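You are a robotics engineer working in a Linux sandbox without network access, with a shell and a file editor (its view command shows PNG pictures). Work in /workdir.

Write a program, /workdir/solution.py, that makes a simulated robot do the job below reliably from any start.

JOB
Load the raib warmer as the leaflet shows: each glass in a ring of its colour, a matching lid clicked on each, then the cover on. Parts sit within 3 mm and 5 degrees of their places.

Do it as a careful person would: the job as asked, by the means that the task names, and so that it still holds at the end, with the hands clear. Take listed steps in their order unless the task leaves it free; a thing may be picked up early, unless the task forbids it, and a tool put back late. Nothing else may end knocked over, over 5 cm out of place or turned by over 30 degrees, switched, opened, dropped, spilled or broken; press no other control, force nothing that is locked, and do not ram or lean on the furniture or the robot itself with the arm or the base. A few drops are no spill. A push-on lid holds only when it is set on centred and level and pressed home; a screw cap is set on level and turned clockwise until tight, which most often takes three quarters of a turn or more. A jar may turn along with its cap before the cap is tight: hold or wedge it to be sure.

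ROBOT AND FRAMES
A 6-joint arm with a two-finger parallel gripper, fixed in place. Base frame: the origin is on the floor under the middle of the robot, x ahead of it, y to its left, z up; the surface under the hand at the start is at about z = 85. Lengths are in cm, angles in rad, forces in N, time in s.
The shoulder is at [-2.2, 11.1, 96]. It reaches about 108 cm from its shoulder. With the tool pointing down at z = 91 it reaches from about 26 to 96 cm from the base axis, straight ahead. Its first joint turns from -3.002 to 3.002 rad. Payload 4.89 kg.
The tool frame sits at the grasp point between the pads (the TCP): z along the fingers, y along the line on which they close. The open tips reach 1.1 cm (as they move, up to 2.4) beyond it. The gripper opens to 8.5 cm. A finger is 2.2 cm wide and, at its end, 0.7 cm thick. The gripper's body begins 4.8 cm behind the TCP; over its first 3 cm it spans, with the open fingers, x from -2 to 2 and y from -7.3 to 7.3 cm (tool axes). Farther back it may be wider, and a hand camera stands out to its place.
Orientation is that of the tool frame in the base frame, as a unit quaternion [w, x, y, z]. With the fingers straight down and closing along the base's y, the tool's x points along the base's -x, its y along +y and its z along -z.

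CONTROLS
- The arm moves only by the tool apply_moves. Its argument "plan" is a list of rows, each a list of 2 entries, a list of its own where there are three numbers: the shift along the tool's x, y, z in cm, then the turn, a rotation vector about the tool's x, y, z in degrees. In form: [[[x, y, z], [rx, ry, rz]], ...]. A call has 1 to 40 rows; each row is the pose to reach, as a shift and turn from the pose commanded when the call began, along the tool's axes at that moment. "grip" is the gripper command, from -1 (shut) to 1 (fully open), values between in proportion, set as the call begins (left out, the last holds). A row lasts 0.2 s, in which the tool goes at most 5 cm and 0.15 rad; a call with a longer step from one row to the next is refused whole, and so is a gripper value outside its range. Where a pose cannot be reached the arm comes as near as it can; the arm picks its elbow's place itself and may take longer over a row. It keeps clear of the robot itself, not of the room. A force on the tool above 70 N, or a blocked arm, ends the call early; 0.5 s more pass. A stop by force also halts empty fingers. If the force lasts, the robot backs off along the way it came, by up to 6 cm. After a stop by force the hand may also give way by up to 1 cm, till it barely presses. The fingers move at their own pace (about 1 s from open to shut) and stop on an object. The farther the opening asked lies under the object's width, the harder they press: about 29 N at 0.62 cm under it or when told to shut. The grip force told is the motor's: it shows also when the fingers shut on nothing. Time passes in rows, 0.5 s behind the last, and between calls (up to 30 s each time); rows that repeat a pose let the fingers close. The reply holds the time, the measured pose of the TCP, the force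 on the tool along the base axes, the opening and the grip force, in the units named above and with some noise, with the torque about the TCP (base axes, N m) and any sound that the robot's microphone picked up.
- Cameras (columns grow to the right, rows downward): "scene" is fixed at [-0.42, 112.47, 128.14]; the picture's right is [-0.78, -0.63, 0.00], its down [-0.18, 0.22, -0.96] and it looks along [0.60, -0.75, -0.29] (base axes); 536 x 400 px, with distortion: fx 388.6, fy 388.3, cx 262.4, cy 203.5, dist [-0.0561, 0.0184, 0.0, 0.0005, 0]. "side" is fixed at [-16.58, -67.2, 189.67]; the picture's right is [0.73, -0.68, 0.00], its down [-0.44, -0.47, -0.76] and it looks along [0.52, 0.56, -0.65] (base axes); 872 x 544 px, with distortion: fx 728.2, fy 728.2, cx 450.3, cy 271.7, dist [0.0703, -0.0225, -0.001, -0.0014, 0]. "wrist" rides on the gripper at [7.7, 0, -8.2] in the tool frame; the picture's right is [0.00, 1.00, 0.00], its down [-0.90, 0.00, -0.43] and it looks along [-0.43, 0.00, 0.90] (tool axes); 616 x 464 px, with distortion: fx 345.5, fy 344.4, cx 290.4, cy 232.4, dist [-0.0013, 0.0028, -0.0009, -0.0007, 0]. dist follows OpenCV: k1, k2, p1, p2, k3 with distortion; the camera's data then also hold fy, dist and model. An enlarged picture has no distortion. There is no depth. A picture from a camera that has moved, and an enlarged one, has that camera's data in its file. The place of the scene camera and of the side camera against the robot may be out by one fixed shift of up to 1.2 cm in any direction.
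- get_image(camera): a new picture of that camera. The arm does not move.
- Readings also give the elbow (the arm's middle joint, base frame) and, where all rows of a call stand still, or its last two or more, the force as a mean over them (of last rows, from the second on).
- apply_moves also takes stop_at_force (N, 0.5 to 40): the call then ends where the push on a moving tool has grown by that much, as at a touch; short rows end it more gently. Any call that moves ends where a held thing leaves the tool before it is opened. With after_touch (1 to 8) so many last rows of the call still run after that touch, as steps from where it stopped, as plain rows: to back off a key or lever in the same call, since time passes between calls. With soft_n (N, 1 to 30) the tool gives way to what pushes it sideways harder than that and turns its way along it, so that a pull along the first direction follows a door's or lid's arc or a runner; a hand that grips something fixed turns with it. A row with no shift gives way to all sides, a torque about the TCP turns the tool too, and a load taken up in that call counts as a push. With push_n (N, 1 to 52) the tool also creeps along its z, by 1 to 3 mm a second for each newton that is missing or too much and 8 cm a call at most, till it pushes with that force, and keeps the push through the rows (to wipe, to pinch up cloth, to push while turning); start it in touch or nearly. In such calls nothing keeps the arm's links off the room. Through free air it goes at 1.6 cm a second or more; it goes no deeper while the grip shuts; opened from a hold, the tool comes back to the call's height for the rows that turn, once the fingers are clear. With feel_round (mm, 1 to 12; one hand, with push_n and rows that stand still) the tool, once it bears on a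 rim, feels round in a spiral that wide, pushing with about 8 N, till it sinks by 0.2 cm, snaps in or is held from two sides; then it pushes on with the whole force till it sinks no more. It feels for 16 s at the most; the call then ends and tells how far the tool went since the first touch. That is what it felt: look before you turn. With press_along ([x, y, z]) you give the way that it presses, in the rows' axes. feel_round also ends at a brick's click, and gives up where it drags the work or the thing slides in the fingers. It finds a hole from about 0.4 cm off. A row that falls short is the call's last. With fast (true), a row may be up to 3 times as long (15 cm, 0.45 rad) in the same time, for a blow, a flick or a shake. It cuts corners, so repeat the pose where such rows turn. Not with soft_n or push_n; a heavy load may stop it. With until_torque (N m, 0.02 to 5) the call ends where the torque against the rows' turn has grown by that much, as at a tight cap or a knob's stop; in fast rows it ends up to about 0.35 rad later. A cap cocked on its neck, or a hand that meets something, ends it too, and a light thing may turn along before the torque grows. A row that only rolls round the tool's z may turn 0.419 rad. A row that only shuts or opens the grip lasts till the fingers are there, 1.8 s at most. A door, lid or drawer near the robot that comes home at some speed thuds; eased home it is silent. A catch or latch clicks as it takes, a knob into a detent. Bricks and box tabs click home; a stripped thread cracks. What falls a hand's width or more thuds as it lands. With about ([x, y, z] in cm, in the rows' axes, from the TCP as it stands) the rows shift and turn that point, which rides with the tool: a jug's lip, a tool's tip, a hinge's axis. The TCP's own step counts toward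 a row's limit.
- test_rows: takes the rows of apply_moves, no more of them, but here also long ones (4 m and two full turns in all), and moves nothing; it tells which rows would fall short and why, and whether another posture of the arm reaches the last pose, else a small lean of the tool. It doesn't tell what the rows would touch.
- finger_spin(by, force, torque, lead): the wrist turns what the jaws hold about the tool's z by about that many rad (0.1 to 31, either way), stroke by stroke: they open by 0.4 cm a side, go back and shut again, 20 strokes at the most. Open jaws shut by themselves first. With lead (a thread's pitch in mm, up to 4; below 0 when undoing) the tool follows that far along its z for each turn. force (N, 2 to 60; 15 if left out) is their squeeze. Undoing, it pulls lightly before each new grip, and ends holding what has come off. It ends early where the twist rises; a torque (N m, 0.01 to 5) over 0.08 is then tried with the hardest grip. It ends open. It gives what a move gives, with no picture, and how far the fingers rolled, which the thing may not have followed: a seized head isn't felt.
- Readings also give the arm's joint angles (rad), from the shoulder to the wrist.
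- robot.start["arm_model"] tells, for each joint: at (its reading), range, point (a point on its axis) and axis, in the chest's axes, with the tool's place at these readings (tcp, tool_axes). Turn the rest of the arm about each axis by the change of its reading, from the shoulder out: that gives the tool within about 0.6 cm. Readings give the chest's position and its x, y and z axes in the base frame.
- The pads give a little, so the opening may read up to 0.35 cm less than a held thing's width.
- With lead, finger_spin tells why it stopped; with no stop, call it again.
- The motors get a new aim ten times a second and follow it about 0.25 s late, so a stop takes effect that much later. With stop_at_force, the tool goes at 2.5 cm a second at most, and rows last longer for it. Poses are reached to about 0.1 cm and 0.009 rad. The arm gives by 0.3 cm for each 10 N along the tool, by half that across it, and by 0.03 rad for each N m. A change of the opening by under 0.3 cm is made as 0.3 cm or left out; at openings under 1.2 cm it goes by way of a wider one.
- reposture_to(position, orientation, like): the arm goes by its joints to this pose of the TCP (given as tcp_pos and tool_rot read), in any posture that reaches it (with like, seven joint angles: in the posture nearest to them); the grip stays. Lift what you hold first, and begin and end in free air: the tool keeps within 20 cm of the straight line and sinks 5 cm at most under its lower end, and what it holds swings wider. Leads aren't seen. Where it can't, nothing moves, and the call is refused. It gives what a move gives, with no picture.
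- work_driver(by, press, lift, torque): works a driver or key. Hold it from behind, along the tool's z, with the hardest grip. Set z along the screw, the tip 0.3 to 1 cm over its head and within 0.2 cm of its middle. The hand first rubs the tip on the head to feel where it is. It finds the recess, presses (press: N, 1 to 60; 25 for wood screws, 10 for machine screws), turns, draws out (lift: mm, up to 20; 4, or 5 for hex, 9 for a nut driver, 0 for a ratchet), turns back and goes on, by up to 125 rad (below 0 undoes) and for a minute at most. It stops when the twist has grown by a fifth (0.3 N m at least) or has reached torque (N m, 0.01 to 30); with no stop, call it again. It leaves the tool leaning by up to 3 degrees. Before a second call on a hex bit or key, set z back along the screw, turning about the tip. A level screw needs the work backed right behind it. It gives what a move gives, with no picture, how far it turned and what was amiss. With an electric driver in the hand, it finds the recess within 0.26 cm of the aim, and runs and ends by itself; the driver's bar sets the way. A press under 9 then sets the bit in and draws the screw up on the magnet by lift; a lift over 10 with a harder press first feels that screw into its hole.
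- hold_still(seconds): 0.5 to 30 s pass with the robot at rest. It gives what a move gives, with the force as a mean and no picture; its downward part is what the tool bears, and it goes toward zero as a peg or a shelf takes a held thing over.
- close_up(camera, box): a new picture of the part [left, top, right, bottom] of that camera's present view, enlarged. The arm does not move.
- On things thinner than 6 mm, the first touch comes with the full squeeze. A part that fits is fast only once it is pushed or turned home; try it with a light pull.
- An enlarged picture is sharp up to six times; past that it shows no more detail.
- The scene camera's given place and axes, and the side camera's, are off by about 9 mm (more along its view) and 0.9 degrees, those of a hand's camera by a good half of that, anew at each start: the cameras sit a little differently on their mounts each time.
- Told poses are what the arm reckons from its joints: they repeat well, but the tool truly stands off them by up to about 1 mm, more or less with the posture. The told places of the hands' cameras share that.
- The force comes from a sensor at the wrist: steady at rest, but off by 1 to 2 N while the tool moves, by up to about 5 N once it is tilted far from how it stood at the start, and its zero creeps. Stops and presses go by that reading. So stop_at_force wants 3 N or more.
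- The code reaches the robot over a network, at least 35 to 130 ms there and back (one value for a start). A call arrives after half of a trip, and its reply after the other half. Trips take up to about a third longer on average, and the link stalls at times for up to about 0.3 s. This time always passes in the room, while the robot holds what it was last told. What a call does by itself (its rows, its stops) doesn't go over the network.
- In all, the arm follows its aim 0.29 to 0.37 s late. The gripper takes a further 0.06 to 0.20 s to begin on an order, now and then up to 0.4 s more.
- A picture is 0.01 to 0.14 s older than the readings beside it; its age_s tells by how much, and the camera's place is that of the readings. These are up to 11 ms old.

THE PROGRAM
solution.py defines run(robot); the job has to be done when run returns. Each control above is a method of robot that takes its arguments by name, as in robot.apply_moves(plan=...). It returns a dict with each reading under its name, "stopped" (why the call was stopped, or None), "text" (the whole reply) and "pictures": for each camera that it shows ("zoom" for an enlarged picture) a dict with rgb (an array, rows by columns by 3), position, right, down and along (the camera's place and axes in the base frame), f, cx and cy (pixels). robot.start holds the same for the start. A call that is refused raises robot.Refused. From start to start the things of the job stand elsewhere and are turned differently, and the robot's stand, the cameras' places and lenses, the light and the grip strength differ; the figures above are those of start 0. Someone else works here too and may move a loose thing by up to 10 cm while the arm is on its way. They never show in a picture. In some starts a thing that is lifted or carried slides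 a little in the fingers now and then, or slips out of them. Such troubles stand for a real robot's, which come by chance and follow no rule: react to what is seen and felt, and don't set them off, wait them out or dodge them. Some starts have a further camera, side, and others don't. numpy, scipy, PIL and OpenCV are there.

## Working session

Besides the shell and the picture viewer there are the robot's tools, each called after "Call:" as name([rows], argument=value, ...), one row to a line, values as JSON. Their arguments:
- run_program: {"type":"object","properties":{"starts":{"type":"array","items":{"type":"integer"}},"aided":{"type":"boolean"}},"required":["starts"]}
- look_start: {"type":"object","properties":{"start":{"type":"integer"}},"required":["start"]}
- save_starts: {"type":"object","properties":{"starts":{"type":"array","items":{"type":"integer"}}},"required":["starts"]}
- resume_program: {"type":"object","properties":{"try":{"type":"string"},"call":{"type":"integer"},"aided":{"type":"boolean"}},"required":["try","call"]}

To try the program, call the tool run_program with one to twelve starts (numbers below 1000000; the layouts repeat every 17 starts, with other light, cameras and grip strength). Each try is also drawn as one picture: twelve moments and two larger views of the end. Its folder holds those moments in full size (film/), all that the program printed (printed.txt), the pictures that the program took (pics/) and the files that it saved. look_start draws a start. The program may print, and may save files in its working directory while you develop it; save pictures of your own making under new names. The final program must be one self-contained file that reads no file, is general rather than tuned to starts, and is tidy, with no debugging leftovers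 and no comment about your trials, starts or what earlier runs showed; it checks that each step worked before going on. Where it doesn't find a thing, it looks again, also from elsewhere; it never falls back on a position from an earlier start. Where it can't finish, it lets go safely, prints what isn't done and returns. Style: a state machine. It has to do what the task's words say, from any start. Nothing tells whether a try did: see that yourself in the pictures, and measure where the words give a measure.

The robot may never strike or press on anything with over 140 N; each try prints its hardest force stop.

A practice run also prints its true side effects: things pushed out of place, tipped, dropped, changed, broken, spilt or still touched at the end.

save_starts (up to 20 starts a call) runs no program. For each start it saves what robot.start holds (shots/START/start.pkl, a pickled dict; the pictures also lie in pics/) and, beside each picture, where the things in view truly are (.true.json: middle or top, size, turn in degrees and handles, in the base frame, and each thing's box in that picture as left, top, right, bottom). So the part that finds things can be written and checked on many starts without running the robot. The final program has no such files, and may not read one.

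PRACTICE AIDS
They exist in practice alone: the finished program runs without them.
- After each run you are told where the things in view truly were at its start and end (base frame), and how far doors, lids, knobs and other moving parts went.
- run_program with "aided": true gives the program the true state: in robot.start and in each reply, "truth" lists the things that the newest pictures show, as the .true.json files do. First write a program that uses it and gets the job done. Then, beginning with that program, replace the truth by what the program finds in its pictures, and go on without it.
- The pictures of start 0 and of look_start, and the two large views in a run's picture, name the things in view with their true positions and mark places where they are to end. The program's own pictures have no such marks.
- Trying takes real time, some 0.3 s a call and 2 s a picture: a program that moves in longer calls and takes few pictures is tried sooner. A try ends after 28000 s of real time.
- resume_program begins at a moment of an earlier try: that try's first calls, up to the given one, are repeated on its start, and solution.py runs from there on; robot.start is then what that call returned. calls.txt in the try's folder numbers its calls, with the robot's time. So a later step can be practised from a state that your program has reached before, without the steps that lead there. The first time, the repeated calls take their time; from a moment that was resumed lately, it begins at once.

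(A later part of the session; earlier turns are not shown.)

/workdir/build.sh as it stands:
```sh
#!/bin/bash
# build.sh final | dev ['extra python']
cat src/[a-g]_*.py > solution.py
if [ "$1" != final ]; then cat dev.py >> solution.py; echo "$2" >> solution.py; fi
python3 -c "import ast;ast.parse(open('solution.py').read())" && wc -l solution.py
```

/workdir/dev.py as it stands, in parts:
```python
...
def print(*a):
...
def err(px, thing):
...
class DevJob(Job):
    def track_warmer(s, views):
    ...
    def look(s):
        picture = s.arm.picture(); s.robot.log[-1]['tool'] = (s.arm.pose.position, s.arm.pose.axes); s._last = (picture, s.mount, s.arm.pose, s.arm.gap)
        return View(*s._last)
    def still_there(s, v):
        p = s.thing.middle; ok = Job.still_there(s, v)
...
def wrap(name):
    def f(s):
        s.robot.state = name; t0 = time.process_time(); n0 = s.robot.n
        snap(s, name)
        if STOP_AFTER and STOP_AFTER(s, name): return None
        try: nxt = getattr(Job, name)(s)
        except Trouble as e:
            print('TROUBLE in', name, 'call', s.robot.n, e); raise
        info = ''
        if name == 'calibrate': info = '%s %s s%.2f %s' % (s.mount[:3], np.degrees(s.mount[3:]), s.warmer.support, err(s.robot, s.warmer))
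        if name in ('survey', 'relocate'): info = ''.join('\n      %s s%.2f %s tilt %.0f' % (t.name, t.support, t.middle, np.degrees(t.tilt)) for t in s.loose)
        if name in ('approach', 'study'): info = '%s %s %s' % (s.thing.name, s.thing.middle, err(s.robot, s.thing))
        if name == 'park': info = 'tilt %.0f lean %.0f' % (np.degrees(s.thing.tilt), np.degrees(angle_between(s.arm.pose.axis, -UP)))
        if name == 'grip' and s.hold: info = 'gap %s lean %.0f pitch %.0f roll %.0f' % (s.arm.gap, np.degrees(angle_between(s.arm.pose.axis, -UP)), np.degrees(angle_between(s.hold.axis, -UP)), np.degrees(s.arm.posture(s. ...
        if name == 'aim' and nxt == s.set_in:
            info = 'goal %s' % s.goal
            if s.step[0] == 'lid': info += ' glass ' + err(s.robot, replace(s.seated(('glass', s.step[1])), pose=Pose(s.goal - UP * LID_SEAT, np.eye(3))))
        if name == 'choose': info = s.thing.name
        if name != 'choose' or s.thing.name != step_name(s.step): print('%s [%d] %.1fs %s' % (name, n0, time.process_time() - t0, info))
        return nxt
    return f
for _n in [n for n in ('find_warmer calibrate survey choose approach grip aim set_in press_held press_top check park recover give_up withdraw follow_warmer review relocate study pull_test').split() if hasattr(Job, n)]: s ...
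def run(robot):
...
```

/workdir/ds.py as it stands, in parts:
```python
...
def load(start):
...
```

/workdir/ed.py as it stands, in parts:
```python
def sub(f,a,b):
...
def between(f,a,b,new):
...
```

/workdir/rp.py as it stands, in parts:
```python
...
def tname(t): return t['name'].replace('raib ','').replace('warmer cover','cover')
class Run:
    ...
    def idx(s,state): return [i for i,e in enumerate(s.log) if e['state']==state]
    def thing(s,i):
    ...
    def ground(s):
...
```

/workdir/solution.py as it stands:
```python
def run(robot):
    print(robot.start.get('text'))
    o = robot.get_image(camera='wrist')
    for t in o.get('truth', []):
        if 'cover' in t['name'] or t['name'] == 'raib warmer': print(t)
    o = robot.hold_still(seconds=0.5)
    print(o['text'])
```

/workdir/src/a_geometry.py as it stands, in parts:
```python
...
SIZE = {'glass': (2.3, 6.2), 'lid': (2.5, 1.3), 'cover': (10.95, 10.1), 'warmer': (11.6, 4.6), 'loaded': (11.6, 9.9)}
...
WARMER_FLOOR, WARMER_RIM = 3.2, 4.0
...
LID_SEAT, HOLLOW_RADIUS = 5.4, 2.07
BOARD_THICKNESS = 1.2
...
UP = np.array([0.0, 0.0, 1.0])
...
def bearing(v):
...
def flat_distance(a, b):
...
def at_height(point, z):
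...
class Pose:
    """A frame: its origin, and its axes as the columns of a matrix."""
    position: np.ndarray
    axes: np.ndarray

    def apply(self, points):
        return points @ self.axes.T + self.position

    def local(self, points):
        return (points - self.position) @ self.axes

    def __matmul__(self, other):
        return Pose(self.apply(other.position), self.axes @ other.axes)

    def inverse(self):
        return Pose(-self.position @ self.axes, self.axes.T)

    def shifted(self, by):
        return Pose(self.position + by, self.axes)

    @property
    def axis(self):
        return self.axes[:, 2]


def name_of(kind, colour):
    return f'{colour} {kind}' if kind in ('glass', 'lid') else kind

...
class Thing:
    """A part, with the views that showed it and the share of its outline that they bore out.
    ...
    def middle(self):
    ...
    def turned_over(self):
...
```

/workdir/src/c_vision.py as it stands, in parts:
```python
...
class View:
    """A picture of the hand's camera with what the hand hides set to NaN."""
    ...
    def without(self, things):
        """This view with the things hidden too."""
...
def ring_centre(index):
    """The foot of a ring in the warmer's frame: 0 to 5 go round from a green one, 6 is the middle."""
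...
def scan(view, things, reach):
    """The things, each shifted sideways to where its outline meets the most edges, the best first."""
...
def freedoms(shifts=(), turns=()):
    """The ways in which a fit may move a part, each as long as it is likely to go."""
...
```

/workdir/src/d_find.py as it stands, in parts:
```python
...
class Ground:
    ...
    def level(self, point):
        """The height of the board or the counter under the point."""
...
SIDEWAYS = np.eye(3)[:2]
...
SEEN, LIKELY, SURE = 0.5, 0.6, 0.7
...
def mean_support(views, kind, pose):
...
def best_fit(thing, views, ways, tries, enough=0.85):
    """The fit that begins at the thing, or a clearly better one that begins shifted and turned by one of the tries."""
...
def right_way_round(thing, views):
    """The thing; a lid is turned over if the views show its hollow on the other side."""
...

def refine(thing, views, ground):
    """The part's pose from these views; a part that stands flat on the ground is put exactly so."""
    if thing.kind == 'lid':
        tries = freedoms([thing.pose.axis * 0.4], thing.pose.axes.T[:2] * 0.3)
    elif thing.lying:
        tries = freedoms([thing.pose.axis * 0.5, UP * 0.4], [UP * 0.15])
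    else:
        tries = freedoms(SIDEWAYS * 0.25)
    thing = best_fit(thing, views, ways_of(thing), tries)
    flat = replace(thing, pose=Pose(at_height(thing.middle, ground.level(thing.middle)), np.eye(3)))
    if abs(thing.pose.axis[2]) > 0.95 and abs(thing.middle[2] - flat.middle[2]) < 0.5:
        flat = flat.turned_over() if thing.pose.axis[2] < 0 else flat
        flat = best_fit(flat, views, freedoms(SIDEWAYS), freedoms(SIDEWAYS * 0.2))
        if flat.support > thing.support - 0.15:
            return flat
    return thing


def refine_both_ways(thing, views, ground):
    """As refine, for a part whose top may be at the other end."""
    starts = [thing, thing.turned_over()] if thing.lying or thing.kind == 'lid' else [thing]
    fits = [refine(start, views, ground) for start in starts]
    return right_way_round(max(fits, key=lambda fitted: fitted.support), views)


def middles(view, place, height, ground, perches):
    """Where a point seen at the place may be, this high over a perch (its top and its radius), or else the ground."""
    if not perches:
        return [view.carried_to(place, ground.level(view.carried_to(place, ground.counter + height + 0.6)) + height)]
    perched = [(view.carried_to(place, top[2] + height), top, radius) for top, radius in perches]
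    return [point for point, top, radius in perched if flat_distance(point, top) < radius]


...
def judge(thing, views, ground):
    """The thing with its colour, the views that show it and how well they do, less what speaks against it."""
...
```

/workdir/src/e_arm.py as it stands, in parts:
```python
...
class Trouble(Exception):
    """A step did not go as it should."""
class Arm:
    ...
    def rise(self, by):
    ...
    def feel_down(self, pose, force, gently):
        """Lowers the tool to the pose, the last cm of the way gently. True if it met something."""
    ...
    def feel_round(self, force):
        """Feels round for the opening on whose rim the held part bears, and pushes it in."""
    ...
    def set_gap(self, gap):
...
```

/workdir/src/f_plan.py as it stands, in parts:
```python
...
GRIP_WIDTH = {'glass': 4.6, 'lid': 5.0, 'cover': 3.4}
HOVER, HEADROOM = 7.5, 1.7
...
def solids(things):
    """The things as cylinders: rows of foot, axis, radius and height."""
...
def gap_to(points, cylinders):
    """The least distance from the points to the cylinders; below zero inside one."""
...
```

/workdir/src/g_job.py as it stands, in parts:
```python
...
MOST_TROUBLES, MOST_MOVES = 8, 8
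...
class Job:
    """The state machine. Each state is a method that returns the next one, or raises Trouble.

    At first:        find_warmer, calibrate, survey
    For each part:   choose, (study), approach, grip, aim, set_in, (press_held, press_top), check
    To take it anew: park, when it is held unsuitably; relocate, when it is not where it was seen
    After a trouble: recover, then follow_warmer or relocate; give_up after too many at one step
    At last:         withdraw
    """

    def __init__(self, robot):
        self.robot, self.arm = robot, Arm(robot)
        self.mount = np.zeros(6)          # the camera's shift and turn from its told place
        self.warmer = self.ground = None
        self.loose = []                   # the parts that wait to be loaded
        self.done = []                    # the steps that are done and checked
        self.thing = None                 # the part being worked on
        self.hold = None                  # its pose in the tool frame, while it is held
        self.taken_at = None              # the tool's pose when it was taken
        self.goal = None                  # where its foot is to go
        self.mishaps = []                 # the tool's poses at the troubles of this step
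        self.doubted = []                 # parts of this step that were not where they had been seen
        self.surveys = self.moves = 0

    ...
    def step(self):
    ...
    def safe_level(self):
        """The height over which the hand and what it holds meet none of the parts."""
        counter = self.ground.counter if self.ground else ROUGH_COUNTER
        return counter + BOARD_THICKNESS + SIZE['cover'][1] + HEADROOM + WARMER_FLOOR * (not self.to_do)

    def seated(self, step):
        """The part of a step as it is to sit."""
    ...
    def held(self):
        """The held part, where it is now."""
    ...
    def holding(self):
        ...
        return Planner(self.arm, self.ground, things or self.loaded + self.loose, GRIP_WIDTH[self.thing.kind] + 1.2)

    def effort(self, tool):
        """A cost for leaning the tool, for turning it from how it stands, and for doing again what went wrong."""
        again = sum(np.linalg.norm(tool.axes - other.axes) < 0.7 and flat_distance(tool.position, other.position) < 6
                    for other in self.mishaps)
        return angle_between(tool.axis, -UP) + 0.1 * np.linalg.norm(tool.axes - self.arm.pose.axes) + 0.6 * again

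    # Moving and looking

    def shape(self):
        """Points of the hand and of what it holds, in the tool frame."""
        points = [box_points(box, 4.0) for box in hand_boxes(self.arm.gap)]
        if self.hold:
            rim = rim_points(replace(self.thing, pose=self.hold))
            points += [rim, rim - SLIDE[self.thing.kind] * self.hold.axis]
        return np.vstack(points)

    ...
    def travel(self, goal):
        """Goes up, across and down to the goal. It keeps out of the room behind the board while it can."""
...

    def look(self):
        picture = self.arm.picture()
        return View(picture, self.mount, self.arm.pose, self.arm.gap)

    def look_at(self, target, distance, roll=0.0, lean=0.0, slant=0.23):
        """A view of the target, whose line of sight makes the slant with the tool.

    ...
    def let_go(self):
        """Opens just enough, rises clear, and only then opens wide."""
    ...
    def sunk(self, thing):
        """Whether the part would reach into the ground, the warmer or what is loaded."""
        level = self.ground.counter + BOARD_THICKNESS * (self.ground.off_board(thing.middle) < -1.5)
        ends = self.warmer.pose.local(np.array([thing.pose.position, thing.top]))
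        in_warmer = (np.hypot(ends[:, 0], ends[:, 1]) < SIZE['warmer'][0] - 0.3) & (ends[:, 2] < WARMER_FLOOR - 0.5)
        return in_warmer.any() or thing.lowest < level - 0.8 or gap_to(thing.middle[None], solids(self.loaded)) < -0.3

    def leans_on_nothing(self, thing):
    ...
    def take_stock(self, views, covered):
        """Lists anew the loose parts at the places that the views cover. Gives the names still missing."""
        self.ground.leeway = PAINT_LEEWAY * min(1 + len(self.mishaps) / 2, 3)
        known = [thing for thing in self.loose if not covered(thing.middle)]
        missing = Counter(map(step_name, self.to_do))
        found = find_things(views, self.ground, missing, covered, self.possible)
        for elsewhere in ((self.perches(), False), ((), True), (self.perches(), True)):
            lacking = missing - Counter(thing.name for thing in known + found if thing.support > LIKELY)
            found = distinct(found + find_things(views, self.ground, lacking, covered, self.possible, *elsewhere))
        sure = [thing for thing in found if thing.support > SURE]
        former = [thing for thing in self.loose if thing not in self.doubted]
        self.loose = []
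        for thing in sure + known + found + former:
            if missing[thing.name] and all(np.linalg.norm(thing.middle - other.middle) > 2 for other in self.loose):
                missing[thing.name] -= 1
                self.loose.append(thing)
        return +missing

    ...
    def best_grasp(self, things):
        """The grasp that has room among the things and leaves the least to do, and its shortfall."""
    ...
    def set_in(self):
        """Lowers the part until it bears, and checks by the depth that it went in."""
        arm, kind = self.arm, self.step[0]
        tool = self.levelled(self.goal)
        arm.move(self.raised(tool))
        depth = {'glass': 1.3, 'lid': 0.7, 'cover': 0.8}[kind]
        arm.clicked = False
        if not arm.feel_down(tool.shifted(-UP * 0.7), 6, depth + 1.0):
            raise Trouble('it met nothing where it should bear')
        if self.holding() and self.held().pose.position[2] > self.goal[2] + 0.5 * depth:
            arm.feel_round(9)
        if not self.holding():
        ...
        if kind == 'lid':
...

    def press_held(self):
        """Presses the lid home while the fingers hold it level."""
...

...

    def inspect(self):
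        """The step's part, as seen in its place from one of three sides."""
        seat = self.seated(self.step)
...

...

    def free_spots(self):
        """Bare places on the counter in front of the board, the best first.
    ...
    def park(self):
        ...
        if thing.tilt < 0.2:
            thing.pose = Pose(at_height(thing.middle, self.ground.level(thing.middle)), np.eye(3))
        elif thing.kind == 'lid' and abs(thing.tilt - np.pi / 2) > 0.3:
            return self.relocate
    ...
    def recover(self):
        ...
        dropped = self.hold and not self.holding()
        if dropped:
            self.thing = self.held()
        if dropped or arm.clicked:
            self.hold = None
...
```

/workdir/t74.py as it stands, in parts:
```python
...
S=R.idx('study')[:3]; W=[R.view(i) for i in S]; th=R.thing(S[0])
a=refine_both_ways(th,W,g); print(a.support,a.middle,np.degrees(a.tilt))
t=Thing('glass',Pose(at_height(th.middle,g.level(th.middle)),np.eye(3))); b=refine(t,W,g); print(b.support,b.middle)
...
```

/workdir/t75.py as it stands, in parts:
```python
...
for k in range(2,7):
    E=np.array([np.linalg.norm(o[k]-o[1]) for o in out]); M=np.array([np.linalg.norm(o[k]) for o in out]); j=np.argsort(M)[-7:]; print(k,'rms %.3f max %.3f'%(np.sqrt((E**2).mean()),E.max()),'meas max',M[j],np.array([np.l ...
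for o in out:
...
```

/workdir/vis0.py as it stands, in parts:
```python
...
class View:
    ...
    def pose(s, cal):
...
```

```bash
cd /workdir && python3 - <<'EOF'
from ed import *
sub('g',"""    For each part:   choose, (study), approach, grip, aim, set_in, (press_held, press_top), check
""","""    For each part:   choose, (study), approach, grip, aim, set_in, (press_held, press_top or gauge_cover), check
""")
sub('g',"""        return counter + BOARD_THICKNESS + SIZE['cover'][1] + HEADROOM + WARMER_FLOOR * (not self.to_do)
""","""        return counter + BOARD_THICKNESS + SIZE['cover'][1] + HEADROOM + WARMER_FLOOR * self.cover_may_be_on
""")
sub('g',"""    @property
    def safe_level(self):
""","""    @property
    def cover_may_be_on(self):
        return self.step[0] == 'cover' and not self.hold

    @property
    def safe_level(self):
""")
sub('g',"""    def look(self):
        picture = self.arm.picture()
        return View(picture, self.mount, self.arm.pose, self.arm.gap)
""","""    def look(self):
        \"\"\"A view of the hand's camera. It leaves out the outer lids where they may hide the cover's rim.\"\"\"
        picture = self.arm.picture()
        view = View(picture, self.mount, self.arm.pose, self.arm.gap)
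        return view.without(self.seated(('lid', ring)) for ring in range(6)) if self.cover_may_be_on else view
""")
sub('g',"""        return in_warmer.any() or thing.lowest < level - 0.8 or gap_to(thing.middle[None], solids(self.loaded)) < -0.3
""","""        core = thing.top if thing.kind == 'cover' else thing.middle
        return in_warmer.any() or thing.lowest < level - 0.8 or gap_to(core[None], solids(self.loaded)) < -0.3
""")
sub('g',"""        known = [thing for thing in self.loose if not covered(thing.middle)]
""","""        former = [thing for thing in self.loose if thing not in self.doubted]
        known = [thing for thing in self.loose if not covered(thing.middle)
                 or (thing in former and mean_support(views, thing.kind, thing.pose) > LIKELY)]
""")
sub('g',"""        former = [thing for thing in self.loose if thing not in self.doubted]
        self.loose = []
""","""        self.loose = []
""")
between('g',"""        depth = {'glass': 1.3, 'lid': 0.7, 'cover': 0.8}[kind]
""","""    def press_held(self):""","""        deep, depth = tool.shifted(-UP * 0.7), {'glass': 1.3, 'lid': 0.7, 'cover': 0.7}[kind]

        def too_high(share):
            return self.holding() and self.held().pose.position[2] > self.goal[2] + share * depth

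        arm.clicked = False
        if not arm.feel_down(deep, 6, depth + 1.0):
            raise Trouble('it met nothing where it should bear')
        if kind == 'cover' and too_high(0.5):
            arm.feel_down(deep, 12, 1.5)  # hanging askew, it touches with one edge first
        if too_high(0.5):
            arm.feel_round(9)
        if not self.holding():
            raise Trouble('it has left the fingers')
        if too_high(0.6):
            raise Trouble('it bears on the rim')
        if kind == 'lid':
            return self.press_held
        self.let_go()
        return self.gauge_cover if kind == 'cover' else self.check

""")
sub('g',"""    def inspect(self):
""","""    def gauge_cover(self):
        \"\"\"Measures the cover against the warmer in one picture, and has it set on anew if it is off the middle.\"\"\"
        view = self.look_at(self.seated(self.step).top, 20)
        self.track_warmer([view])
        seat = self.seated(self.step)
        cover = best_fit(seat, [view], freedoms(SIDEWAYS * 0.5), freedoms(SIDEWAYS * 0.3))
        self.moves += 1
        if cover.support > SEEN and flat_distance(cover.top, seat.top) > 0.22 and self.moves < MOST_MOVES // 2:
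            self.thing, self.loose = cover, [cover]
            return self.approach
        return self.check

    def inspect(self):
""")
between('d',"""def refine_both_ways(thing, views, ground):""","""def middles(""","""def refine_all_ways(thing, views, ground):
    \"\"\"As refine, for a part whose top may be at the other end, or that may stand though it seemed to lie.\"\"\"
    starts = [thing, thing.turned_over()] if thing.lying or thing.kind == 'lid' else [thing]
    if thing.lying:
        starts += scan(views[0], [standing(thing, ground)], 2.0)
    fits = [refine(start, views, ground) for start in starts]
    return right_way_round(max(fits, key=lambda fitted: fitted.support), views)


""")
sub('d',"""    flat = replace(thing, pose=Pose(at_height(thing.middle, ground.level(thing.middle)), np.eye(3)))
""","""    flat = standing(thing, ground)
""")
sub('d',"""def refine(thing, views, ground):
""","""def standing(thing, ground):
    \"\"\"The thing upright on the ground under its middle.\"\"\"
    return replace(thing, pose=Pose(at_height(thing.middle, ground.level(thing.middle)), np.eye(3)))


def refine(thing, views, ground):
""")
sub('g',"refine_both_ways","refine_all_ways")
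sub('g',"""            thing.pose = Pose(at_height(thing.middle, self.ground.level(thing.middle)), np.eye(3))
""","""            thing.pose = standing(thing, self.ground).pose
""")
sub('dev.py',"""s._last = (picture, s.mount, s.arm.pose, s.arm.gap)
        return View(*s._last)""","""s._last = (picture, s.mount, s.arm.pose, s.arm.gap)
        v = View(*s._last)
        return v.without(s.seated(('lid', ring)) for ring in range(6)) if s.cover_may_be_on else v""")
sub('dev.py',"study pull_test","study gauge_cover")
sub('dev.py',"""        if name == 'choose': info""","""        if name == 'gauge_cover': info = 'again' if nxt == s.approach else 'ok'
        if name == 'choose': info""")
EOF
awk 'length>120' src/*.py
cat > t76.py <<'EOF'
# all studies of logged runs: does the standing start ever win wrongly?
from rp import *
from multiprocessing import Pool
def one(d):
    try: R=Run(d.split('/')[-1]); g=R.ground()
    except Exception as e: return []
    S=R.idx('study'); out=[]
    for k in range(0,len(S)-2,3):
        I=S[k:k+3]; th=R.thing(I[0])
        if not th.lying: continue
        V=[R.view(i) for i in I]; a=refine_all_ways(th,V,g)
        st=refine(scan(V[0],[standing(th,g)],2.0)[0],V,g)
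        c=[t for t in R.log[I[-1]]['truth'] if tname(t).split()[-1]==th.kind]
        t=min(c,key=lambda t:np.linalg.norm(a.middle-t['centre']))
        out.append((d[-12:],th.kind,round(a.support,2),round(st.support,2),round(np.degrees(a.tilt)),t['tilt'],round(np.linalg.norm(a.middle-t['centre']),2)))
    return out
D=sorted(glob.glob('runs/02[4569]*')+glob.glob('runs/031*'))
out=sum(Pool(4).map(one,D),[])
print(len(out))
for o in sorted(out,key=lambda o:o[2]-o[3])[:12]: print(o)
EOF
python3 t76.py
```

```text
75
('025_start172', 'glass', 0.73, 0.73, 0, 0, np.float64(0.07))
('031_start236', 'glass', 0.7, 0.7, 0, 0, np.float64(0.18))
('031_start236', 'glass', 0.69, 0.69, 0, 0, np.float64(0.19))
('025_start169', 'glass', 0.4, 0.33, 90, 0, np.float64(6.9))
('024_start161', 'lid', 0.37, 0.29, 91, 0, np.float64(19.04))
('025_start169', 'glass', 0.53, 0.44, 91, 0, np.float64(78.46))
('025_start169', 'glass', 0.36, 0.25, 92, 0, np.float64(31.43))
('024_start161', 'lid', 0.31, 0.19, 85, 0, np.float64(17.33))
('024_start161', 'lid', 0.37, 0.25, 89, 0, np.float64(19.0))
('024_start161', 'lid', 0.37, 0.23, 90, 0, np.float64(15.4))
('024_start161', 'lid', 0.38, 0.24, 83, 0, np.float64(16.83))
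('024_start161', 'lid', 0.37, 0.22, 72, 0, np.float64(16.01))
```

```bash
cd /workdir && python3 - <<'EOF'
import pickle
for r in ('031_start253','029_start224','029_start216'):
    S=pickle.load(open(f'runs/{r}/snaps.pkl','rb'))['snaps']; print(r,[(s['state'],s['n']) for s in S if len(s['done'])==14])
EOF
N=$(python3 -c "
import pickle
print([s['n'] for s in pickle.load(open('runs/031_start253/snaps.pkl','rb'))['snaps'] if s['state']=='set_in'][-1])")
./build.sh dev "RESUME=('031_start253',$N,'set_in')
_offs=[np.array([0.,0.27,0]),np.array([0.5,-0.1,0])]
_si=DevJob.set_in
def _set_in(s):
    if _offs: s.goal=s.goal+_offs.pop(0)
    return _si(s)
DevJob.set_in=_set_in
_ck=DevJob.check; _once=[1]
def _check(s):
    if _once: _once.pop(); s.loose=[]; raise Trouble('forced')
    return _ck(s)
DevJob.check=_check"; echo $N
```

```text
031_start253 [('choose', 312), ('approach', 312), ('grip', 314), ('aim', 320), ('set_in', 322), ('check', 327)]
029_start224 [('choose', 347), ('approach', 347), ('grip', 349), ('aim', 355), ('set_in', 357), ('check', 362)]
029_start216 [('choose', 358), ('approach', 358), ('grip', 360), ('aim', 366), ('set_in', 368), ('check', 373)]
1868 solution.py
322
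```

Call:
resume_program(try="031_start253", call=322, aided=true)

```text
start 253: the program ran to its end; ended at 1345 s after 412 calls; force stops 0; side effects: none; picture: runs/034_start253/film.png
truly, at the start (base frame, cm): raib warmer middle [69.2, 1.5, 88.5], turned -90.0 degrees; white raib glass middle [78.3, -43.8, 89.3], turned -109.0 degrees; pink raib glass middle [72.2, -18.1, 89.3], turned 163.0 degrees; green raib glass middle [80.1, -25.6, 89.3], turned 81.0 degrees; pink raib glass middle [62.2, -35.6, 89.3], turned -169.0 degrees; green raib glass middle [69.2, -32.0, 89.3], turned -90.0 degrees; pink raib glass middle [80.4, -33.2, 89.3], turned -123.0 degrees; green raib glass middle [63.6, -42.5, 89.3], turned 3.0 degrees; warmer cover middle [69.2, 27.0, 91.2], turned -90.0 degrees; white lid middle [66.6, 54.9, 85.6], turned 86.0 degrees; pink lid middle [76.3, 46.0, 86.8], turned -164.0 degrees; green lid middle [64.0, 42.7, 86.8], turned -67.0 degrees; pink lid middle [60.3, -26.7, 86.8], turned 132.0 degrees; green lid middle [61.0, -16.0, 86.8], turned -90.0 degrees; pink lid middle [71.0, -42.1, 86.8], turned -91.0 degrees; green lid middle [49.6, -27.0, 85.6], turned -96.0 degrees
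truly, at the end (base frame, cm): raib warmer middle [69.2, 1.5, 88.5], turned -90.0 degrees; white raib glass middle [69.1, 1.6, 92.5], turned -108.0 degrees; pink raib glass middle [69.1, -5.4, 92.5], turned 124.0 degrees; green raib glass middle [69.1, 8.4, 92.5], turned -10.0 degrees; pink raib glass middle [75.1, 5.0, 92.5], turned -139.0 degrees; green raib glass middle [63.2, -2.0, 92.5], turned -91.0 degrees; pink raib glass middle [63.1, 4.9, 92.5], turned -124.0 degrees; green raib glass middle [75.1, -1.9, 92.5], turned 64.0 degrees; warmer cover middle [69.0, 1.5, 94.4], turned -91.0 degrees; white lid middle [69.1, 1.6, 95.5], turned 84.0 degrees; pink lid middle [63.1, 4.9, 95.5], turned 180.0 degrees; green lid middle [69.1, 8.4, 95.5], turned 63.0 degrees; pink lid middle [69.1, -5.4, 95.5], turned 147.0 degrees; green lid middle [75.1, -1.9, 95.5], turned -88.0 degrees; pink lid middle [75.1, 5.0, 95.5], turned -31.0 degrees; green lid middle [63.2, -2.0, 95.5], turned -157.0 degrees
END done 15 calls 734 clock 1345.4 troubles 3
```

```bash
cd /workdir && cat $(ls -d runs/* | tail -1)/dev.txt | cut -c1-220
```

```text
   ~ 325 [68.81  1.65 99.82] F [0.3, 0.8, -2.8] gap 3.36 ['stopped in row 13:']
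set_in [323] 0.0s 
   warmer True s0.89 moved [-0.02  0.04  0.  ] err [-0.17 -0.13  0.07] tilt 0/0
gauge_cover [328] 0.1s again
   there True s0.50 moved [-0.    0.01  0.  ] err [-0.11 -0.2   0.12] tilt 0/0
approach [330] 0.1s cover [68.89  1.6  94.52] err [-0.11 -0.2   0.12] tilt 0/0
   ~ 335 [68.88  1.62 99.86] F [0.4, 0.8, -0.3] gap 4.72 []
   there False s0.52 moved [0. 0. 0.] err [-0.11 -0.2   0.12] tilt 0/0
grip [332] 0.2s 
relocate [337] 0.8s 
      cover s0.73 [68.9   1.59 94.49] tilt 0
study [344] 0.3s cover [68.89  1.61 94.46] err [-0.11 -0.19  0.06] tilt 0/0
   there True s0.48 moved [ 0.03 -0.    0.01] err [-0.07 -0.19  0.07] tilt 0/0
approach [352] 0.2s cover [68.93  1.61 94.47] err [-0.07 -0.19  0.07] tilt 0/0
   ~ 357 [68.95  1.62 99.75] F [0.3, 0.1, 0.0] gap 4.72 []
   there False s0.46 moved [0. 0. 0.] err [-0.07 -0.19  0.07] tilt 0/0
grip [354] 0.2s 
relocate [359] 2.8s 
survey [367] 7.2s 
TROUBLE in choose call 391 it was not found
cover: it was not found
recover [391] 0.0s 
   warmer True s0.73 moved [ 0.05 -0.03  0.  ] err [-0.12 -0.16  0.07] tilt 0/0
follow_warmer [393] 0.3s 
survey [398] 5.4s 
      cover s0.75 [68.89  1.63 94.42] tilt 0
study [423] 0.3s cover [68.9   1.61 94.43] err [-0.1  -0.19  0.03] tilt 0/0
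   there True s0.43 moved [ 0.02 -0.02  0.01] err [-0.08 -0.21  0.04] tilt 0/0
approach [431] 0.2s cover [68.92  1.59 94.44] err [-0.08 -0.21  0.04] tilt 0/0
   ~ 436 [68.91  1.56 99.83] F [0.7, 0.4, -0.1] gap 4.72 []
   there False s0.55 moved [0. 0. 0.] err [-0.08 -0.21  0.04] tilt 0/0
grip [433] 0.2s 
relocate [438] 4.5s 
      cover s0.70 [68.89  1.62 94.47] tilt 0
survey [446] 4.5s 
      cover s0.70 [68.89  1.62 94.47] tilt 0
study [470] 0.3s cover [68.89  1.62 94.42] err [-0.11 -0.18  0.02] tilt 0/0
   there True s0.46 moved [ 0.01 -0.01  0.01] err [-0.1  -0.19  0.03] tilt 0/0
approach [478] 0.2s cover [68.9   1.61 94.43] err [-0.1  -0.19  0.03] tilt 0/0
   ~ 483 [68.85  1.55 99.71] F [0.8, 0.7, 0.2] gap 4.72 []
   there False s0.51 moved [0. 0. 0.] err [-0.1  -0.19  0.03] tilt 0/0
grip [480] 0.2s 
relocate [485] 4.0s 
survey [493] 9.6s 
TROUBLE in choose call 517 it was not found
cover: it was not found
recover [517] 0.0s 
   warmer True s0.76 moved [0.03 0.02 0.  ] err [-0.09 -0.14  0.07] tilt 0/0
follow_warmer [519] 0.3s 
survey [524] 6.3s 
      cover s0.70 [68.92  1.64 94.46] tilt 0
study [549] 0.3s cover [68.9   1.6  94.43] err [-0.1  -0.2   0.03] tilt 0/0
   there True s0.48 moved [ 0.   -0.    0.01] err [-0.1  -0.21  0.04] tilt 0/0
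approach [557] 0.2s cover [68.9   1.59 94.44] err [-0.1  -0.21  0.04] tilt 0/0
   ~ 562 [68.86  1.53 99.76] F [0.1, 0.7, 0.2] gap 4.72 []
   there True s0.46 moved [ 0.01 -0.24 -0.  ] err [-0.09 -0.45  0.04] tilt 0/0
grip [559] 0.2s gap 3.32 lean 0 pitch 1 roll -91
   hold s0.59 change [-0.13 -0.01  0.03] 0.4 err [-0.13 -0.25 -0.01] tilt 0/0
   warmer True s0.84 moved [-0.01 -0.04  0.  ] err [-0.1  -0.18  0.07] tilt 0/0
aim [565] 0.3s goal [69.1   1.32 89.47]
   ~ 569 [69.55  1.3  99.88] F [0.0, 1.2, -2.2] gap 3.32 ['stopped in row 12:']
set_in [567] 0.0s 
   warmer True s0.87 moved [-0.    0.05  0.  ] err [-0.1  -0.13  0.07] tilt 0/0
gauge_cover [572] 0.1s ok
cover: forced
recover [574] 0.0s 
   warmer True s0.70 moved [ 0.02 -0.01  0.  ] err [-0.09 -0.14  0.07] tilt 0/0
follow_warmer [576] 0.2s 
survey [580] 7.2s 
      cover s0.61 [69.46  1.46 94.38] tilt 1
study [604] 0.3s cover [69.44  1.38 94.47] err [-0.06 -0.12  0.07] tilt 0/0
   there True s0.50 moved [-0.01 -0.03  0.01] err [-0.07 -0.15  0.07] tilt 0/0
approach [612] 0.2s cover [69.43  1.35 94.47] err [-0.07 -0.15  0.07] tilt 0/0
   ~ 617 [69.47  1.33 99.76] F [0.4, 0.7, -0.2] gap 4.72 []
   there False s0.55 moved [0. 0. 0.] err [-0.07 -0.15  0.07] tilt 0/0
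grip [614] 0.2s 
relocate [619] 3.6s 
      cover s0.68 [69.44  1.35 94.46] tilt 0
study [627] 0.3s cover [69.44  1.35 94.5 ] err [-0.06 -0.15  0.1 ] tilt 0/0
   there True s0.53 moved [-0.01 -0.01  0.01] err [-0.07 -0.16  0.11] tilt 0/0
approach [635] 0.2s cover [69.43  1.34 94.51] err [-0.07 -0.16  0.11] tilt 0/0
   ~ 640 [69.44  1.27 99.81] F [0.6, 0.5, -0.1] gap 4.72 []
   there False s0.53 moved [0. 0. 0.] err [-0.07 -0.16  0.11] tilt 0/0
grip [637] 0.2s 
relocate [642] 3.8s 
survey [650] 9.0s 
TROUBLE in choose call 674 it was not found
cover: it was not found
recover [674] 0.0s 
   warmer True s0.71 moved [0. 0. 0.] err [-0.08 -0.14  0.07] tilt 0/0
follow_warmer [676] 0.3s 
survey [681] 5.9s 
      cover s0.71 [69.46  1.42 94.4 ] tilt 0
study [706] 0.3s cover [69.46  1.36 94.48] err [-0.04 -0.14  0.08] tilt 0/0
   there True s0.49 moved [-0.01 -0.01  0.01] err [-0.05 -0.15  0.08] tilt 0/0
approach [714] 0.2s cover [69.45  1.35 94.48] err [-0.05 -0.15  0.08] tilt 0/0
   ~ 719 [69.4   1.3  99.83] F [0.5, 0.7, -0.4] gap 4.72 []
   there True s0.39 moved [-0.23 -0.02  0.  ] err [-0.29 -0.16  0.08] tilt 0/0
grip [716] 0.2s gap 3.32 lean 0 pitch 0 roll -91
   hold s0.61 change [-0.08 -0.05  0.02] 0.5 err [-0.08 -0.14  0.  ] tilt 1/0
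   warmer True s0.83 moved [-0.03 -0.04  0.  ] err [-0.11 -0.18  0.07] tilt 0/0
aim [722] 0.3s goal [69.09  1.32 89.47]
   ~ 726 [68.96  1.22 99.93] F [0.5, 0.8, -2.0] gap 3.32 ['stopped in row 12:']
set_in [724] 0.0s 
   warmer True s0.92 moved [-0.    0.03  0.  ] err [-0.12 -0.15  0.07] tilt 0/0
gauge_cover [729] 0.1s ok
   inspect s0.85 off [-0.13 -0.02 -0.08] err [-0.05 -0.17  0.03] tilt 0/0
check [731] 0.1s 
withdraw [733] 0.0s 
END done 15 calls 734 clock 1345.4
```

```bash
cd /workdir && python3 - <<'EOF'
from ed import *
sub('g',"""    For each part:   choose, (study), approach, grip, aim, set_in, (press_held, press_top or gauge_cover), check
""","""    For each part:   choose, (study), approach, grip, aim, set_in
    Then for a glass: check; for a lid: press_held, (press_top), check; for the cover: check_cover, (shift_cover)
""")
sub('g',"""        \"\"\"A view of the hand's camera. It leaves out the outer lids where they may hide the cover's rim.\"\"\"
        picture = self.arm.picture()
        view = View(picture, self.mount, self.arm.pose, self.arm.gap)
        return view.without(self.seated(('lid', ring)) for ring in range(6)) if self.cover_may_be_on else view
""","""        picture = self.arm.picture()
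        return View(picture, self.mount, self.arm.pose, self.arm.gap)
""")
sub('g',"""        core = thing.top if thing.kind == 'cover' else thing.middle
        return in_warmer.any() or thing.lowest < level - 0.8 or gap_to(core[None], solids(self.loaded)) < -0.3
""","""        return in_warmer.any() or thing.lowest < level - 0.8 or gap_to(thing.middle[None], solids(self.loaded)) < -0.3
""")
sub('g',"return self.gauge_cover if kind","return self.check_cover if kind")
between('g',"    def gauge_cover(self):","    def free_spots(self):",'''    def seat_views(self):
        """Views of the step's place, one after another from three sides, first from the one that the hand is on."""
        top = self.seated(self.step).top
        outward = bearing(top - self.arm.shoulder)
        roll = np.clip((bearing(-self.arm.pose.axes[:, 0]) - outward + np.pi) % (2 * np.pi) - np.pi, -2.4, 2.4)
        for side in (0.0, 1.2, 2.4):
            yield self.look_at(top, 20, roll - np.copysign(side, roll))

    def inspect(self):
        """The step's glass or lid, as seen in its place."""
        seat = self.seated(self.step)
        ways = freedoms([*SIDEWAYS * 0.5, UP * 0.3], SIDEWAYS * (0.1 if seat.kind == 'lid' else 0.02))
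        for view in self.seat_views():
            seen = best_fit(seat, [view], ways, freedoms(SIDEWAYS * 0.3))
            off = seen.top - seat.top
            if seen.support > SEEN and np.hypot(off[0], off[1]) < 0.45 and abs(off[2]) < 0.5 and seen.tilt < 0.12:
                return seen
        raise Trouble('it does not sit in its place')

    def check(self):
        """Counts the step as done once its part is seen to sit right."""
        self.inspect()
        self.done.append(self.step)
        self.mishaps, self.doubted, self.moves, self.arm.clicked = [], [], 0, False
        return self.choose

    def check_cover(self):
        """Measures the cover against the warmer in one picture, and counts it as done if it sits in the middle."""
        for view in self.seat_views():
            self.track_warmer([view])
            seat, views = self.seated(self.step), [view.without(self.seated(('lid', ring)) for ring in range(6))]
            cover = best_fit(scan(views[0], [seat], 2.0)[0], views, freedoms(SIDEWAYS * 0.5), freedoms(SIDEWAYS * 0.3))
            if judge(cover, views, self.ground).support > SEEN:
                self.thing, self.goal = cover, seat.pose.position
                if flat_distance(cover.middle, self.goal) > 0.2 + 0.03 * self.moves:
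                    return self.shift_cover
                self.done.append(self.step)
                return self.withdraw
        return self.survey

    def shift_cover(self):
        """Takes the cover by its knob again, lifts it a little and sets it down in the middle."""
        self.count_move('it does not stay in the middle')
        arm, tool = self.arm, self.best_grasp(self.loaded + [self.thing])[0]
        self.travel(tool.shifted(UP * HOVER))
        arm.set_gap(GRIP_WIDTH['cover'] + 1.3)
        arm.feel_down(tool, 4, 1.5)
        arm.set_gap(0)
        arm.rise(1.0)
        arm.feel_down(tool.shifted(self.goal - self.thing.pose.position - UP * 0.7), 6, 1.7)
        self.let_go()
        return self.check_cover

''')
sub('g',"""        self.moves += 1
        if self.moves > MOST_MOVES:
            raise Trouble('it is not where it was seen')
""","""        self.count_move('it is not where it was seen')
""")
sub('g',"""        self.moves += 1
        if self.moves > MOST_MOVES:
            raise Trouble('it cannot be taken so that it fits its place')
""","""        self.count_move('it cannot be taken so that it fits its place')
""")
sub('g',"""    # Moving and looking
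""","""    def count_move(self, complaint):
        \"\"\"Counts one more attempt to take the part of this step; too many are a trouble.\"\"\"
        self.moves += 1
        if self.moves > MOST_MOVES:
            raise Trouble(complaint)

    # Moving and looking
""")
sub('g',"""        if dropped:
            return self.relocate
""","""        if self.cover_may_be_on and flat_distance(self.thing.middle, self.warmer.middle) < SIZE['warmer'][0]:
            return self.check_cover
        if dropped:
            return self.relocate
""")
sub('dev.py',"""        v = View(*s._last)
        return v.without(s.seated(('lid', ring)) for ring in range(6)) if s.cover_may_be_on else v""","""        return View(*s._last)""")
sub('dev.py',"study gauge_cover","study check_cover shift_cover")
sub('dev.py',"""        if name == 'gauge_cover': info = 'again' if nxt == s.approach else 'ok'
""","""        if name == 'check_cover': info = '%s s%.2f off %s %s true off %s' % (nxt.__name__, s.thing.support, (s.thing.middle - s.warmer.middle)[:2], err(s.robot, s.thing), [np.array(t['centre']) - u['centre'] for t in s.robot.truth for u in s.robot.truth if tname(t) == 'cover' and tname(u) == 'warmer'])
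""")
sub('dev.py',"""        return nxt
    return f""","""        return nxt
    f.__name__ = name
    return f""")
EOF
awk 'length>120' src/*.py
cat > t77.py <<'EOF'
from rp import *
from multiprocessing import Pool
def meas(R,i,g):
    e=R.log[i]; v=R.view(i); W=Thing('warmer',Pose(*e['warmer']))
    m=best_fit(replace(W,kind='loaded'),[v],freedoms(SIDEWAYS*0.5,[UP*0.03]),freedoms(SIDEWAYS*0.5))
    if m.support>0.45: W=m
    seat=Thing('cover',Pose(W.pose.apply(ring_centre(6)),np.eye(3)))
    u=v.without([Thing('lid',Pose(W.pose.apply(ring_centre(r)+UP*LID_SEAT),np.eye(3))) for r in range(6)])
    c=best_fit(scan(u,[seat],2.0)[0],[u],freedoms(SIDEWAYS*0.5),freedoms(SIDEWAYS*0.3))
    c0=best_fit(seat,[u],freedoms(SIDEWAYS*0.5),freedoms(SIDEWAYS*0.3))
    return (c.middle-seat.middle)[:2],c.support,judge(c,[u],g).support,(c0.middle-seat.middle)[:2]
def one(d):
    try: R=Run(d.split('/')[-1]); g=R.ground()
    except Exception as e: return None
    I=[i for i,e in enumerate(R.log) if e['state']=='check' and e['step'][0]=='cover']
    if not I: return None
    J=[i for i,e in enumerate(R.log) if e['state']=='check' and e['step'][0]=='lid']
    T={tname(t):np.array(t['centre']) for t in R.log[I[0]]['truth']}
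    return d[-12:],(T['cover']-T['warmer'])[:2],meas(R,I[0],g),meas(R,J[-1],g),meas(R,J[0],g)
D=sorted(glob.glob('runs/02[4569]*')+glob.glob('runs/031*'))
out=[o for o in Pool(4).map(one,D) if o]
print('with cover',np.sort([o[2][2] for o in out])[:8])
print('without',np.sort([o[3][2] for o in out])[-5:],np.sort([o[4][2] for o in out])[-5:],'raw',np.sort([o[3][1] for o in out])[-5:])
for k in (0,3):
    E=np.array([np.linalg.norm(o[2][k]-o[1]) for o in out]); print('rms %.3f'%np.sqrt((E**2).mean()),np.sort(E)[-5:], 'shifts', sum(np.linalg.norm(o[2][k])>0.2 for o in out),len(out))
EOF
python3 t77.py
```

```text
with cover [0.54 0.58 0.59 0.59 0.61 0.61 0.62 0.62]
without [0.3  0.31 0.32 0.34 0.41] [0.36 0.38 0.38 0.42 0.43] raw [0.5  0.5  0.51 0.53 0.55]
rms 0.089 [0.15 0.17 0.17 0.19 0.2 ] shifts 7 51
rms 0.094 [0.14 0.15 0.15 0.17 0.31] shifts 4 51
```

```bash
cd /workdir && ./build.sh dev "RESUME=('031_start253',322,'set_in')
_si=DevJob.set_in
def _set_in(s):
    s.goal=s.goal+np.array([0.6,-0.45,0]); return _si(s)
DevJob.set_in=_set_in
_wd=DevJob.withdraw; _offs=[[0.25,0.1,0],[-0.1,0.3,0],[-0.8,0,0],[0,-0.3,0],[0.3,0.7,0]]
def _withdraw(s):
    if not _offs: return _wd(s)
    s.done.pop(); s.moves=0; s.goal=s.goal+_offs.pop(0); print('--- forced'); return s.shift_cover
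_withdraw.__name__='withdraw'
DevJob.withdraw=_withdraw"
```

```text
1889 solution.py
```

Call:
resume_program(try="031_start253", call=322, aided=true)

```text
start 253: the program ran to its end; ended at 790 s after 110 calls; force stops 0; side effects: none; picture: runs/035_start253/film.png
truly, at the start (base frame, cm): raib warmer middle [69.2, 1.5, 88.5], turned -90.0 degrees; white raib glass middle [78.3, -43.8, 89.3], turned -109.0 degrees; pink raib glass middle [72.2, -18.1, 89.3], turned 163.0 degrees; green raib glass middle [80.1, -25.6, 89.3], turned 81.0 degrees; pink raib glass middle [62.2, -35.6, 89.3], turned -169.0 degrees; green raib glass middle [69.2, -32.0, 89.3], turned -90.0 degrees; pink raib glass middle [80.4, -33.2, 89.3], turned -123.0 degrees; green raib glass middle [63.6, -42.5, 89.3], turned 3.0 degrees; warmer cover middle [69.2, 27.0, 91.2], turned -90.0 degrees; white lid middle [66.6, 54.9, 85.6], turned 86.0 degrees; pink lid middle [76.3, 46.0, 86.8], turned -164.0 degrees; green lid middle [64.0, 42.7, 86.8], turned -67.0 degrees; pink lid middle [60.3, -26.7, 86.8], turned 132.0 degrees; green lid middle [61.0, -16.0, 86.8], turned -90.0 degrees; pink lid middle [71.0, -42.1, 86.8], turned -91.0 degrees; green lid middle [49.6, -27.0, 85.6], turned -96.0 degrees
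truly, at the end (base frame, cm): raib warmer middle [69.2, 1.5, 88.5], turned -90.0 degrees; white raib glass middle [69.1, 1.6, 92.5], turned -108.0 degrees; pink raib glass middle [69.1, -5.4, 92.5], turned 124.0 degrees; green raib glass middle [69.1, 8.4, 92.5], turned -10.0 degrees; pink raib glass middle [75.1, 5.0, 92.5], turned -139.0 degrees; green raib glass middle [63.2, -2.0, 92.5], turned -91.0 degrees; pink raib glass middle [63.1, 4.9, 92.5], turned -124.0 degrees; green raib glass middle [75.1, -1.9, 92.5], turned 64.0 degrees; warmer cover middle [69.3, 1.4, 94.4], turned -86.0 degrees; white lid middle [69.1, 1.6, 95.5], turned 84.0 degrees; pink lid middle [63.1, 4.9, 95.5], turned 180.0 degrees; green lid middle [69.1, 8.4, 95.5], turned 63.0 degrees; pink lid middle [69.1, -5.4, 95.5], turned 147.0 degrees; green lid middle [75.1, -1.9, 95.5], turned -88.0 degrees; pink lid middle [75.1, 5.0, 95.5], turned -31.0 degrees; green lid middle [63.2, -2.0, 95.5], turned -157.0 degrees
END done 15 calls 432 clock 789.6 troubles 0
```

```bash
cd /workdir && cat $(ls -d runs/* | tail -1)/dev.txt | cut -c1-220
```

```text
   ~ 325 [ 69.54   0.9  100.54] F [0.4, 0.2, -2.6] gap 3.36 ['stopped in row 8: ']
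   ~ 326 [ 69.43   0.89 100.47] F [-0.4, 1.6, -0.5] gap 3.36 ['stopped in row 7: ']
   ~ 327 [ 68.77   1.22 100.25] F [0.2, 1.0, -2.2] gap 3.36 ['the tool went since the first touch: [-0.7, 0.29, -0.2]', 'stopped in row 2: it sank and bears again, or is held from t']
set_in [323] 0.1s 
   warmer True s0.85 moved [-0.   -0.02  0.  ] err [-0.15 -0.18  0.07] tilt 0/0
check_cover [330] 0.2s withdraw s0.84 off [ 0.07 -0.16] err [-0.08 -0.25  0.12] tilt 0/0 true off [array([ 0. , -0.1,  5.9])]
--- forced
   ~ 335 [69.15  1.13 99.82] F [0.5, 0.7, -0.2] gap 4.72 []
   ~ 338 [69.33  1.31 99.84] F [0.3, 0.3, -2.7] gap 3.32 ['stopped in row 11:']
shift_cover [332] 0.1s 
   warmer True s0.85 moved [0.01 0.01 0.  ] err [-0.13 -0.18  0.07] tilt 0/0
check_cover [341] 0.1s shift_cover s0.82 off [0.26 0.01] err [-0.07 -0.17  0.12] tilt 0/0 true off [array([0.2, 0. , 5.9])]
   ~ 346 [69.36  1.29 99.8 ] F [0.2, 0.5, -0.3] gap 4.72 []
   ~ 349 [69.1   1.3  99.85] F [0.5, 0.2, -1.9] gap 3.32 ['stopped in row 11:']
shift_cover [343] 0.1s 
   warmer True s0.87 moved [ 0.01 -0.01  0.  ] err [-0.12 -0.19  0.07] tilt 0/0
check_cover [352] 0.1s withdraw s0.82 off [ 0.07 -0.1 ] err [-0.05 -0.18  0.12] tilt 0/0 true off [array([ 0. , -0.1,  5.9])]
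--- forced
   ~ 357 [69.09  1.2  99.85] F [0.5, 0.3, -0.3] gap 4.72 []
   ~ 360 [69.02  1.62 99.86] F [0.0, 0.3, -1.9] gap 3.32 ['stopped in row 10:']
shift_cover [354] 0.1s 
   warmer True s0.83 moved [-0.    0.03  0.  ] err [-0.13 -0.16  0.07] tilt 0/0
check_cover [363] 0.2s shift_cover s0.78 off [0.02 0.29] err [-0.11 -0.18  0.12] tilt 0/0 true off [array([0. , 0.3, 5.9])]
   ~ 368 [69.09  1.63 99.87] F [0.6, 0.3, -0.3] gap 4.72 []
   ~ 371 [69.12  1.33 99.85] F [0.2, 0.4, -2.1] gap 3.32 ['stopped in row 11:']
shift_cover [365] 0.1s 
   warmer True s0.86 moved [-0.   -0.01  0.  ] err [-0.13 -0.17  0.07] tilt 0/0
check_cover [374] 0.1s withdraw s0.81 off [ 0.07 -0.09] err [-0.06 -0.16  0.12] tilt 0/0 true off [array([ 0. , -0.1,  5.9])]
--- forced
   ~ 379 [69.15  1.23 99.82] F [0.1, 0.6, -0.1] gap 4.72 []
   ~ 382 [ 68.29   1.38 100.52] F [0.8, 0.3, -1.9] gap 3.32 ['stopped in row 7: ']
shift_cover [376] 0.1s 
   warmer True s0.84 moved [ 0.   -0.01  0.  ] err [-0.13 -0.17  0.07] tilt 0/0
check_cover [385] 0.2s shift_cover s0.63 off [-0.41  0.  ] err [ 0.27 -0.07 -0.38] tilt 0/3 true off [array([-0.8, -0.1,  6.4])]
   ~ 390 [68.66  1.36 99.83] F [0.5, 0.4, 0.0] gap 4.72 []
   ~ 393 [69.    1.32 99.93] F [0.6, 0.2, -1.8] gap 3.32 ['stopped in row 10:']
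shift_cover [387] 0.1s 
   warmer True s0.86 moved [-0.    0.01  0.  ] err [-0.13 -0.17  0.07] tilt 0/0
check_cover [396] 0.1s withdraw s0.73 off [-0.15 -0.01] err [ 0.12  0.02 -0.28] tilt 0/2 true off [array([-0.4, -0.2,  6.3])]
--- forced
   ~ 401 [68.94  1.36 99.82] F [0.5, 0.5, -0.1] gap 4.72 []
   ~ 404 [69.11  1.1  99.94] F [0.7, 0.8, -2.3] gap 3.32 ['stopped in row 10:']
shift_cover [398] 0.1s 
   warmer True s0.83 moved [-0.01 -0.01  0.  ] err [-0.14 -0.18  0.07] tilt 0/0
check_cover [407] 0.2s withdraw s0.80 off [-0.06 -0.14] err [ 0.01  0.09 -0.38] tilt 0/2 true off [array([-0.2, -0.4,  6.4])]
--- forced
   ~ 412 [69.05  1.15 99.88] F [0.5, 0.4, 0.1] gap 4.72 []
   ~ 415 [ 69.4    1.92 100.17] F [0.7, -0.1, -2.1] gap 3.32 ['stopped in row 8: ']
shift_cover [409] 0.1s 
   warmer True s0.84 moved [-0.    0.01  0.  ] err [-0.14 -0.16  0.07] tilt 0/0
check_cover [418] 0.2s shift_cover s0.73 off [0.08 0.22] err [-0.16 -0.14  0.12] tilt 0/0 true off [array([0.1, 0.2, 5.9])]
   ~ 423 [69.13  1.59 99.79] F [0.4, 0.3, 0.1] gap 4.72 []
   ~ 426 [69.18  1.3  99.84] F [0.8, 0.6, -2.3] gap 3.36 ['stopped in row 11:']
shift_cover [420] 0.1s 
   warmer True s0.86 moved [ 0.01 -0.02  0.  ] err [-0.13 -0.18  0.07] tilt 0/0
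check_cover [429] 0.1s withdraw s0.80 off [ 0.17 -0.09] err [-0.06 -0.17  0.12] tilt 0/0 true off [array([ 0.1, -0.1,  5.9])]
withdraw [431] 0.0s 
END done 15 calls 432 clock 789.6
```

```bash
cd /workdir && python3 - <<'EOF'
from ed import *
between('g',"    def check_cover(self):","    def shift_cover(self):",'''    def check_cover(self):
        """Measures the cover against the warmer in the same pictures, and counts it as done if it sits right."""
        views = list(self.seat_views())
        self.track_warmer(views)
        seat = self.seated(self.step)
        views = [view.without(self.seated(('lid', ring)) for ring in range(6)) for view in views]
        ways = freedoms([*SIDEWAYS * 0.5, UP * 0.3], SIDEWAYS * 0.02)
        cover = best_fit(scan(views[0], [seat], 2.0)[0], views, ways, freedoms(SIDEWAYS * 0.3, SIDEWAYS * 0.04))
        if not judge(cover, views, self.ground).support > SEEN:
            return self.survey
        self.thing, self.goal = cover, seat.pose.position
        if np.linalg.norm(cover.middle - seat.middle) > 0.2 + 0.03 * self.moves:
            return self.shift_cover
        self.done.append(self.step)
        return self.withdraw

''')
sub('dev.py',"(s.thing.middle - s.warmer.middle)[:2]","s.thing.middle - s.seated(s.step).middle")
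EOF
cat > force_cover.txt <<'EOF'
_si=DevJob.set_in
def _set_in(s):
    s.goal=s.goal+np.array(FIRST); return _si(s)
DevJob.set_in=_set_in
_wd=DevJob.withdraw
def _withdraw(s):
    if not _offs: return _wd(s)
    s.done.pop(); s.moves=0; s.goal=s.goal+_offs.pop(0); print('--- forced'); return s.shift_cover
_withdraw.__name__='withdraw'
DevJob.withdraw=_withdraw
EOF
./build.sh dev "RESUME=('031_start253',322,'set_in'); FIRST=[0.,0,0]; _offs=[[0.25,0.1,0],[-0.8,0,0],[0,-0.3,0],[0.1,-0.6,0],[0.7,0.7,0],[-0.4,0.4,0]]
$(cat force_cover.txt)"
```

```text
1891 solution.py
```

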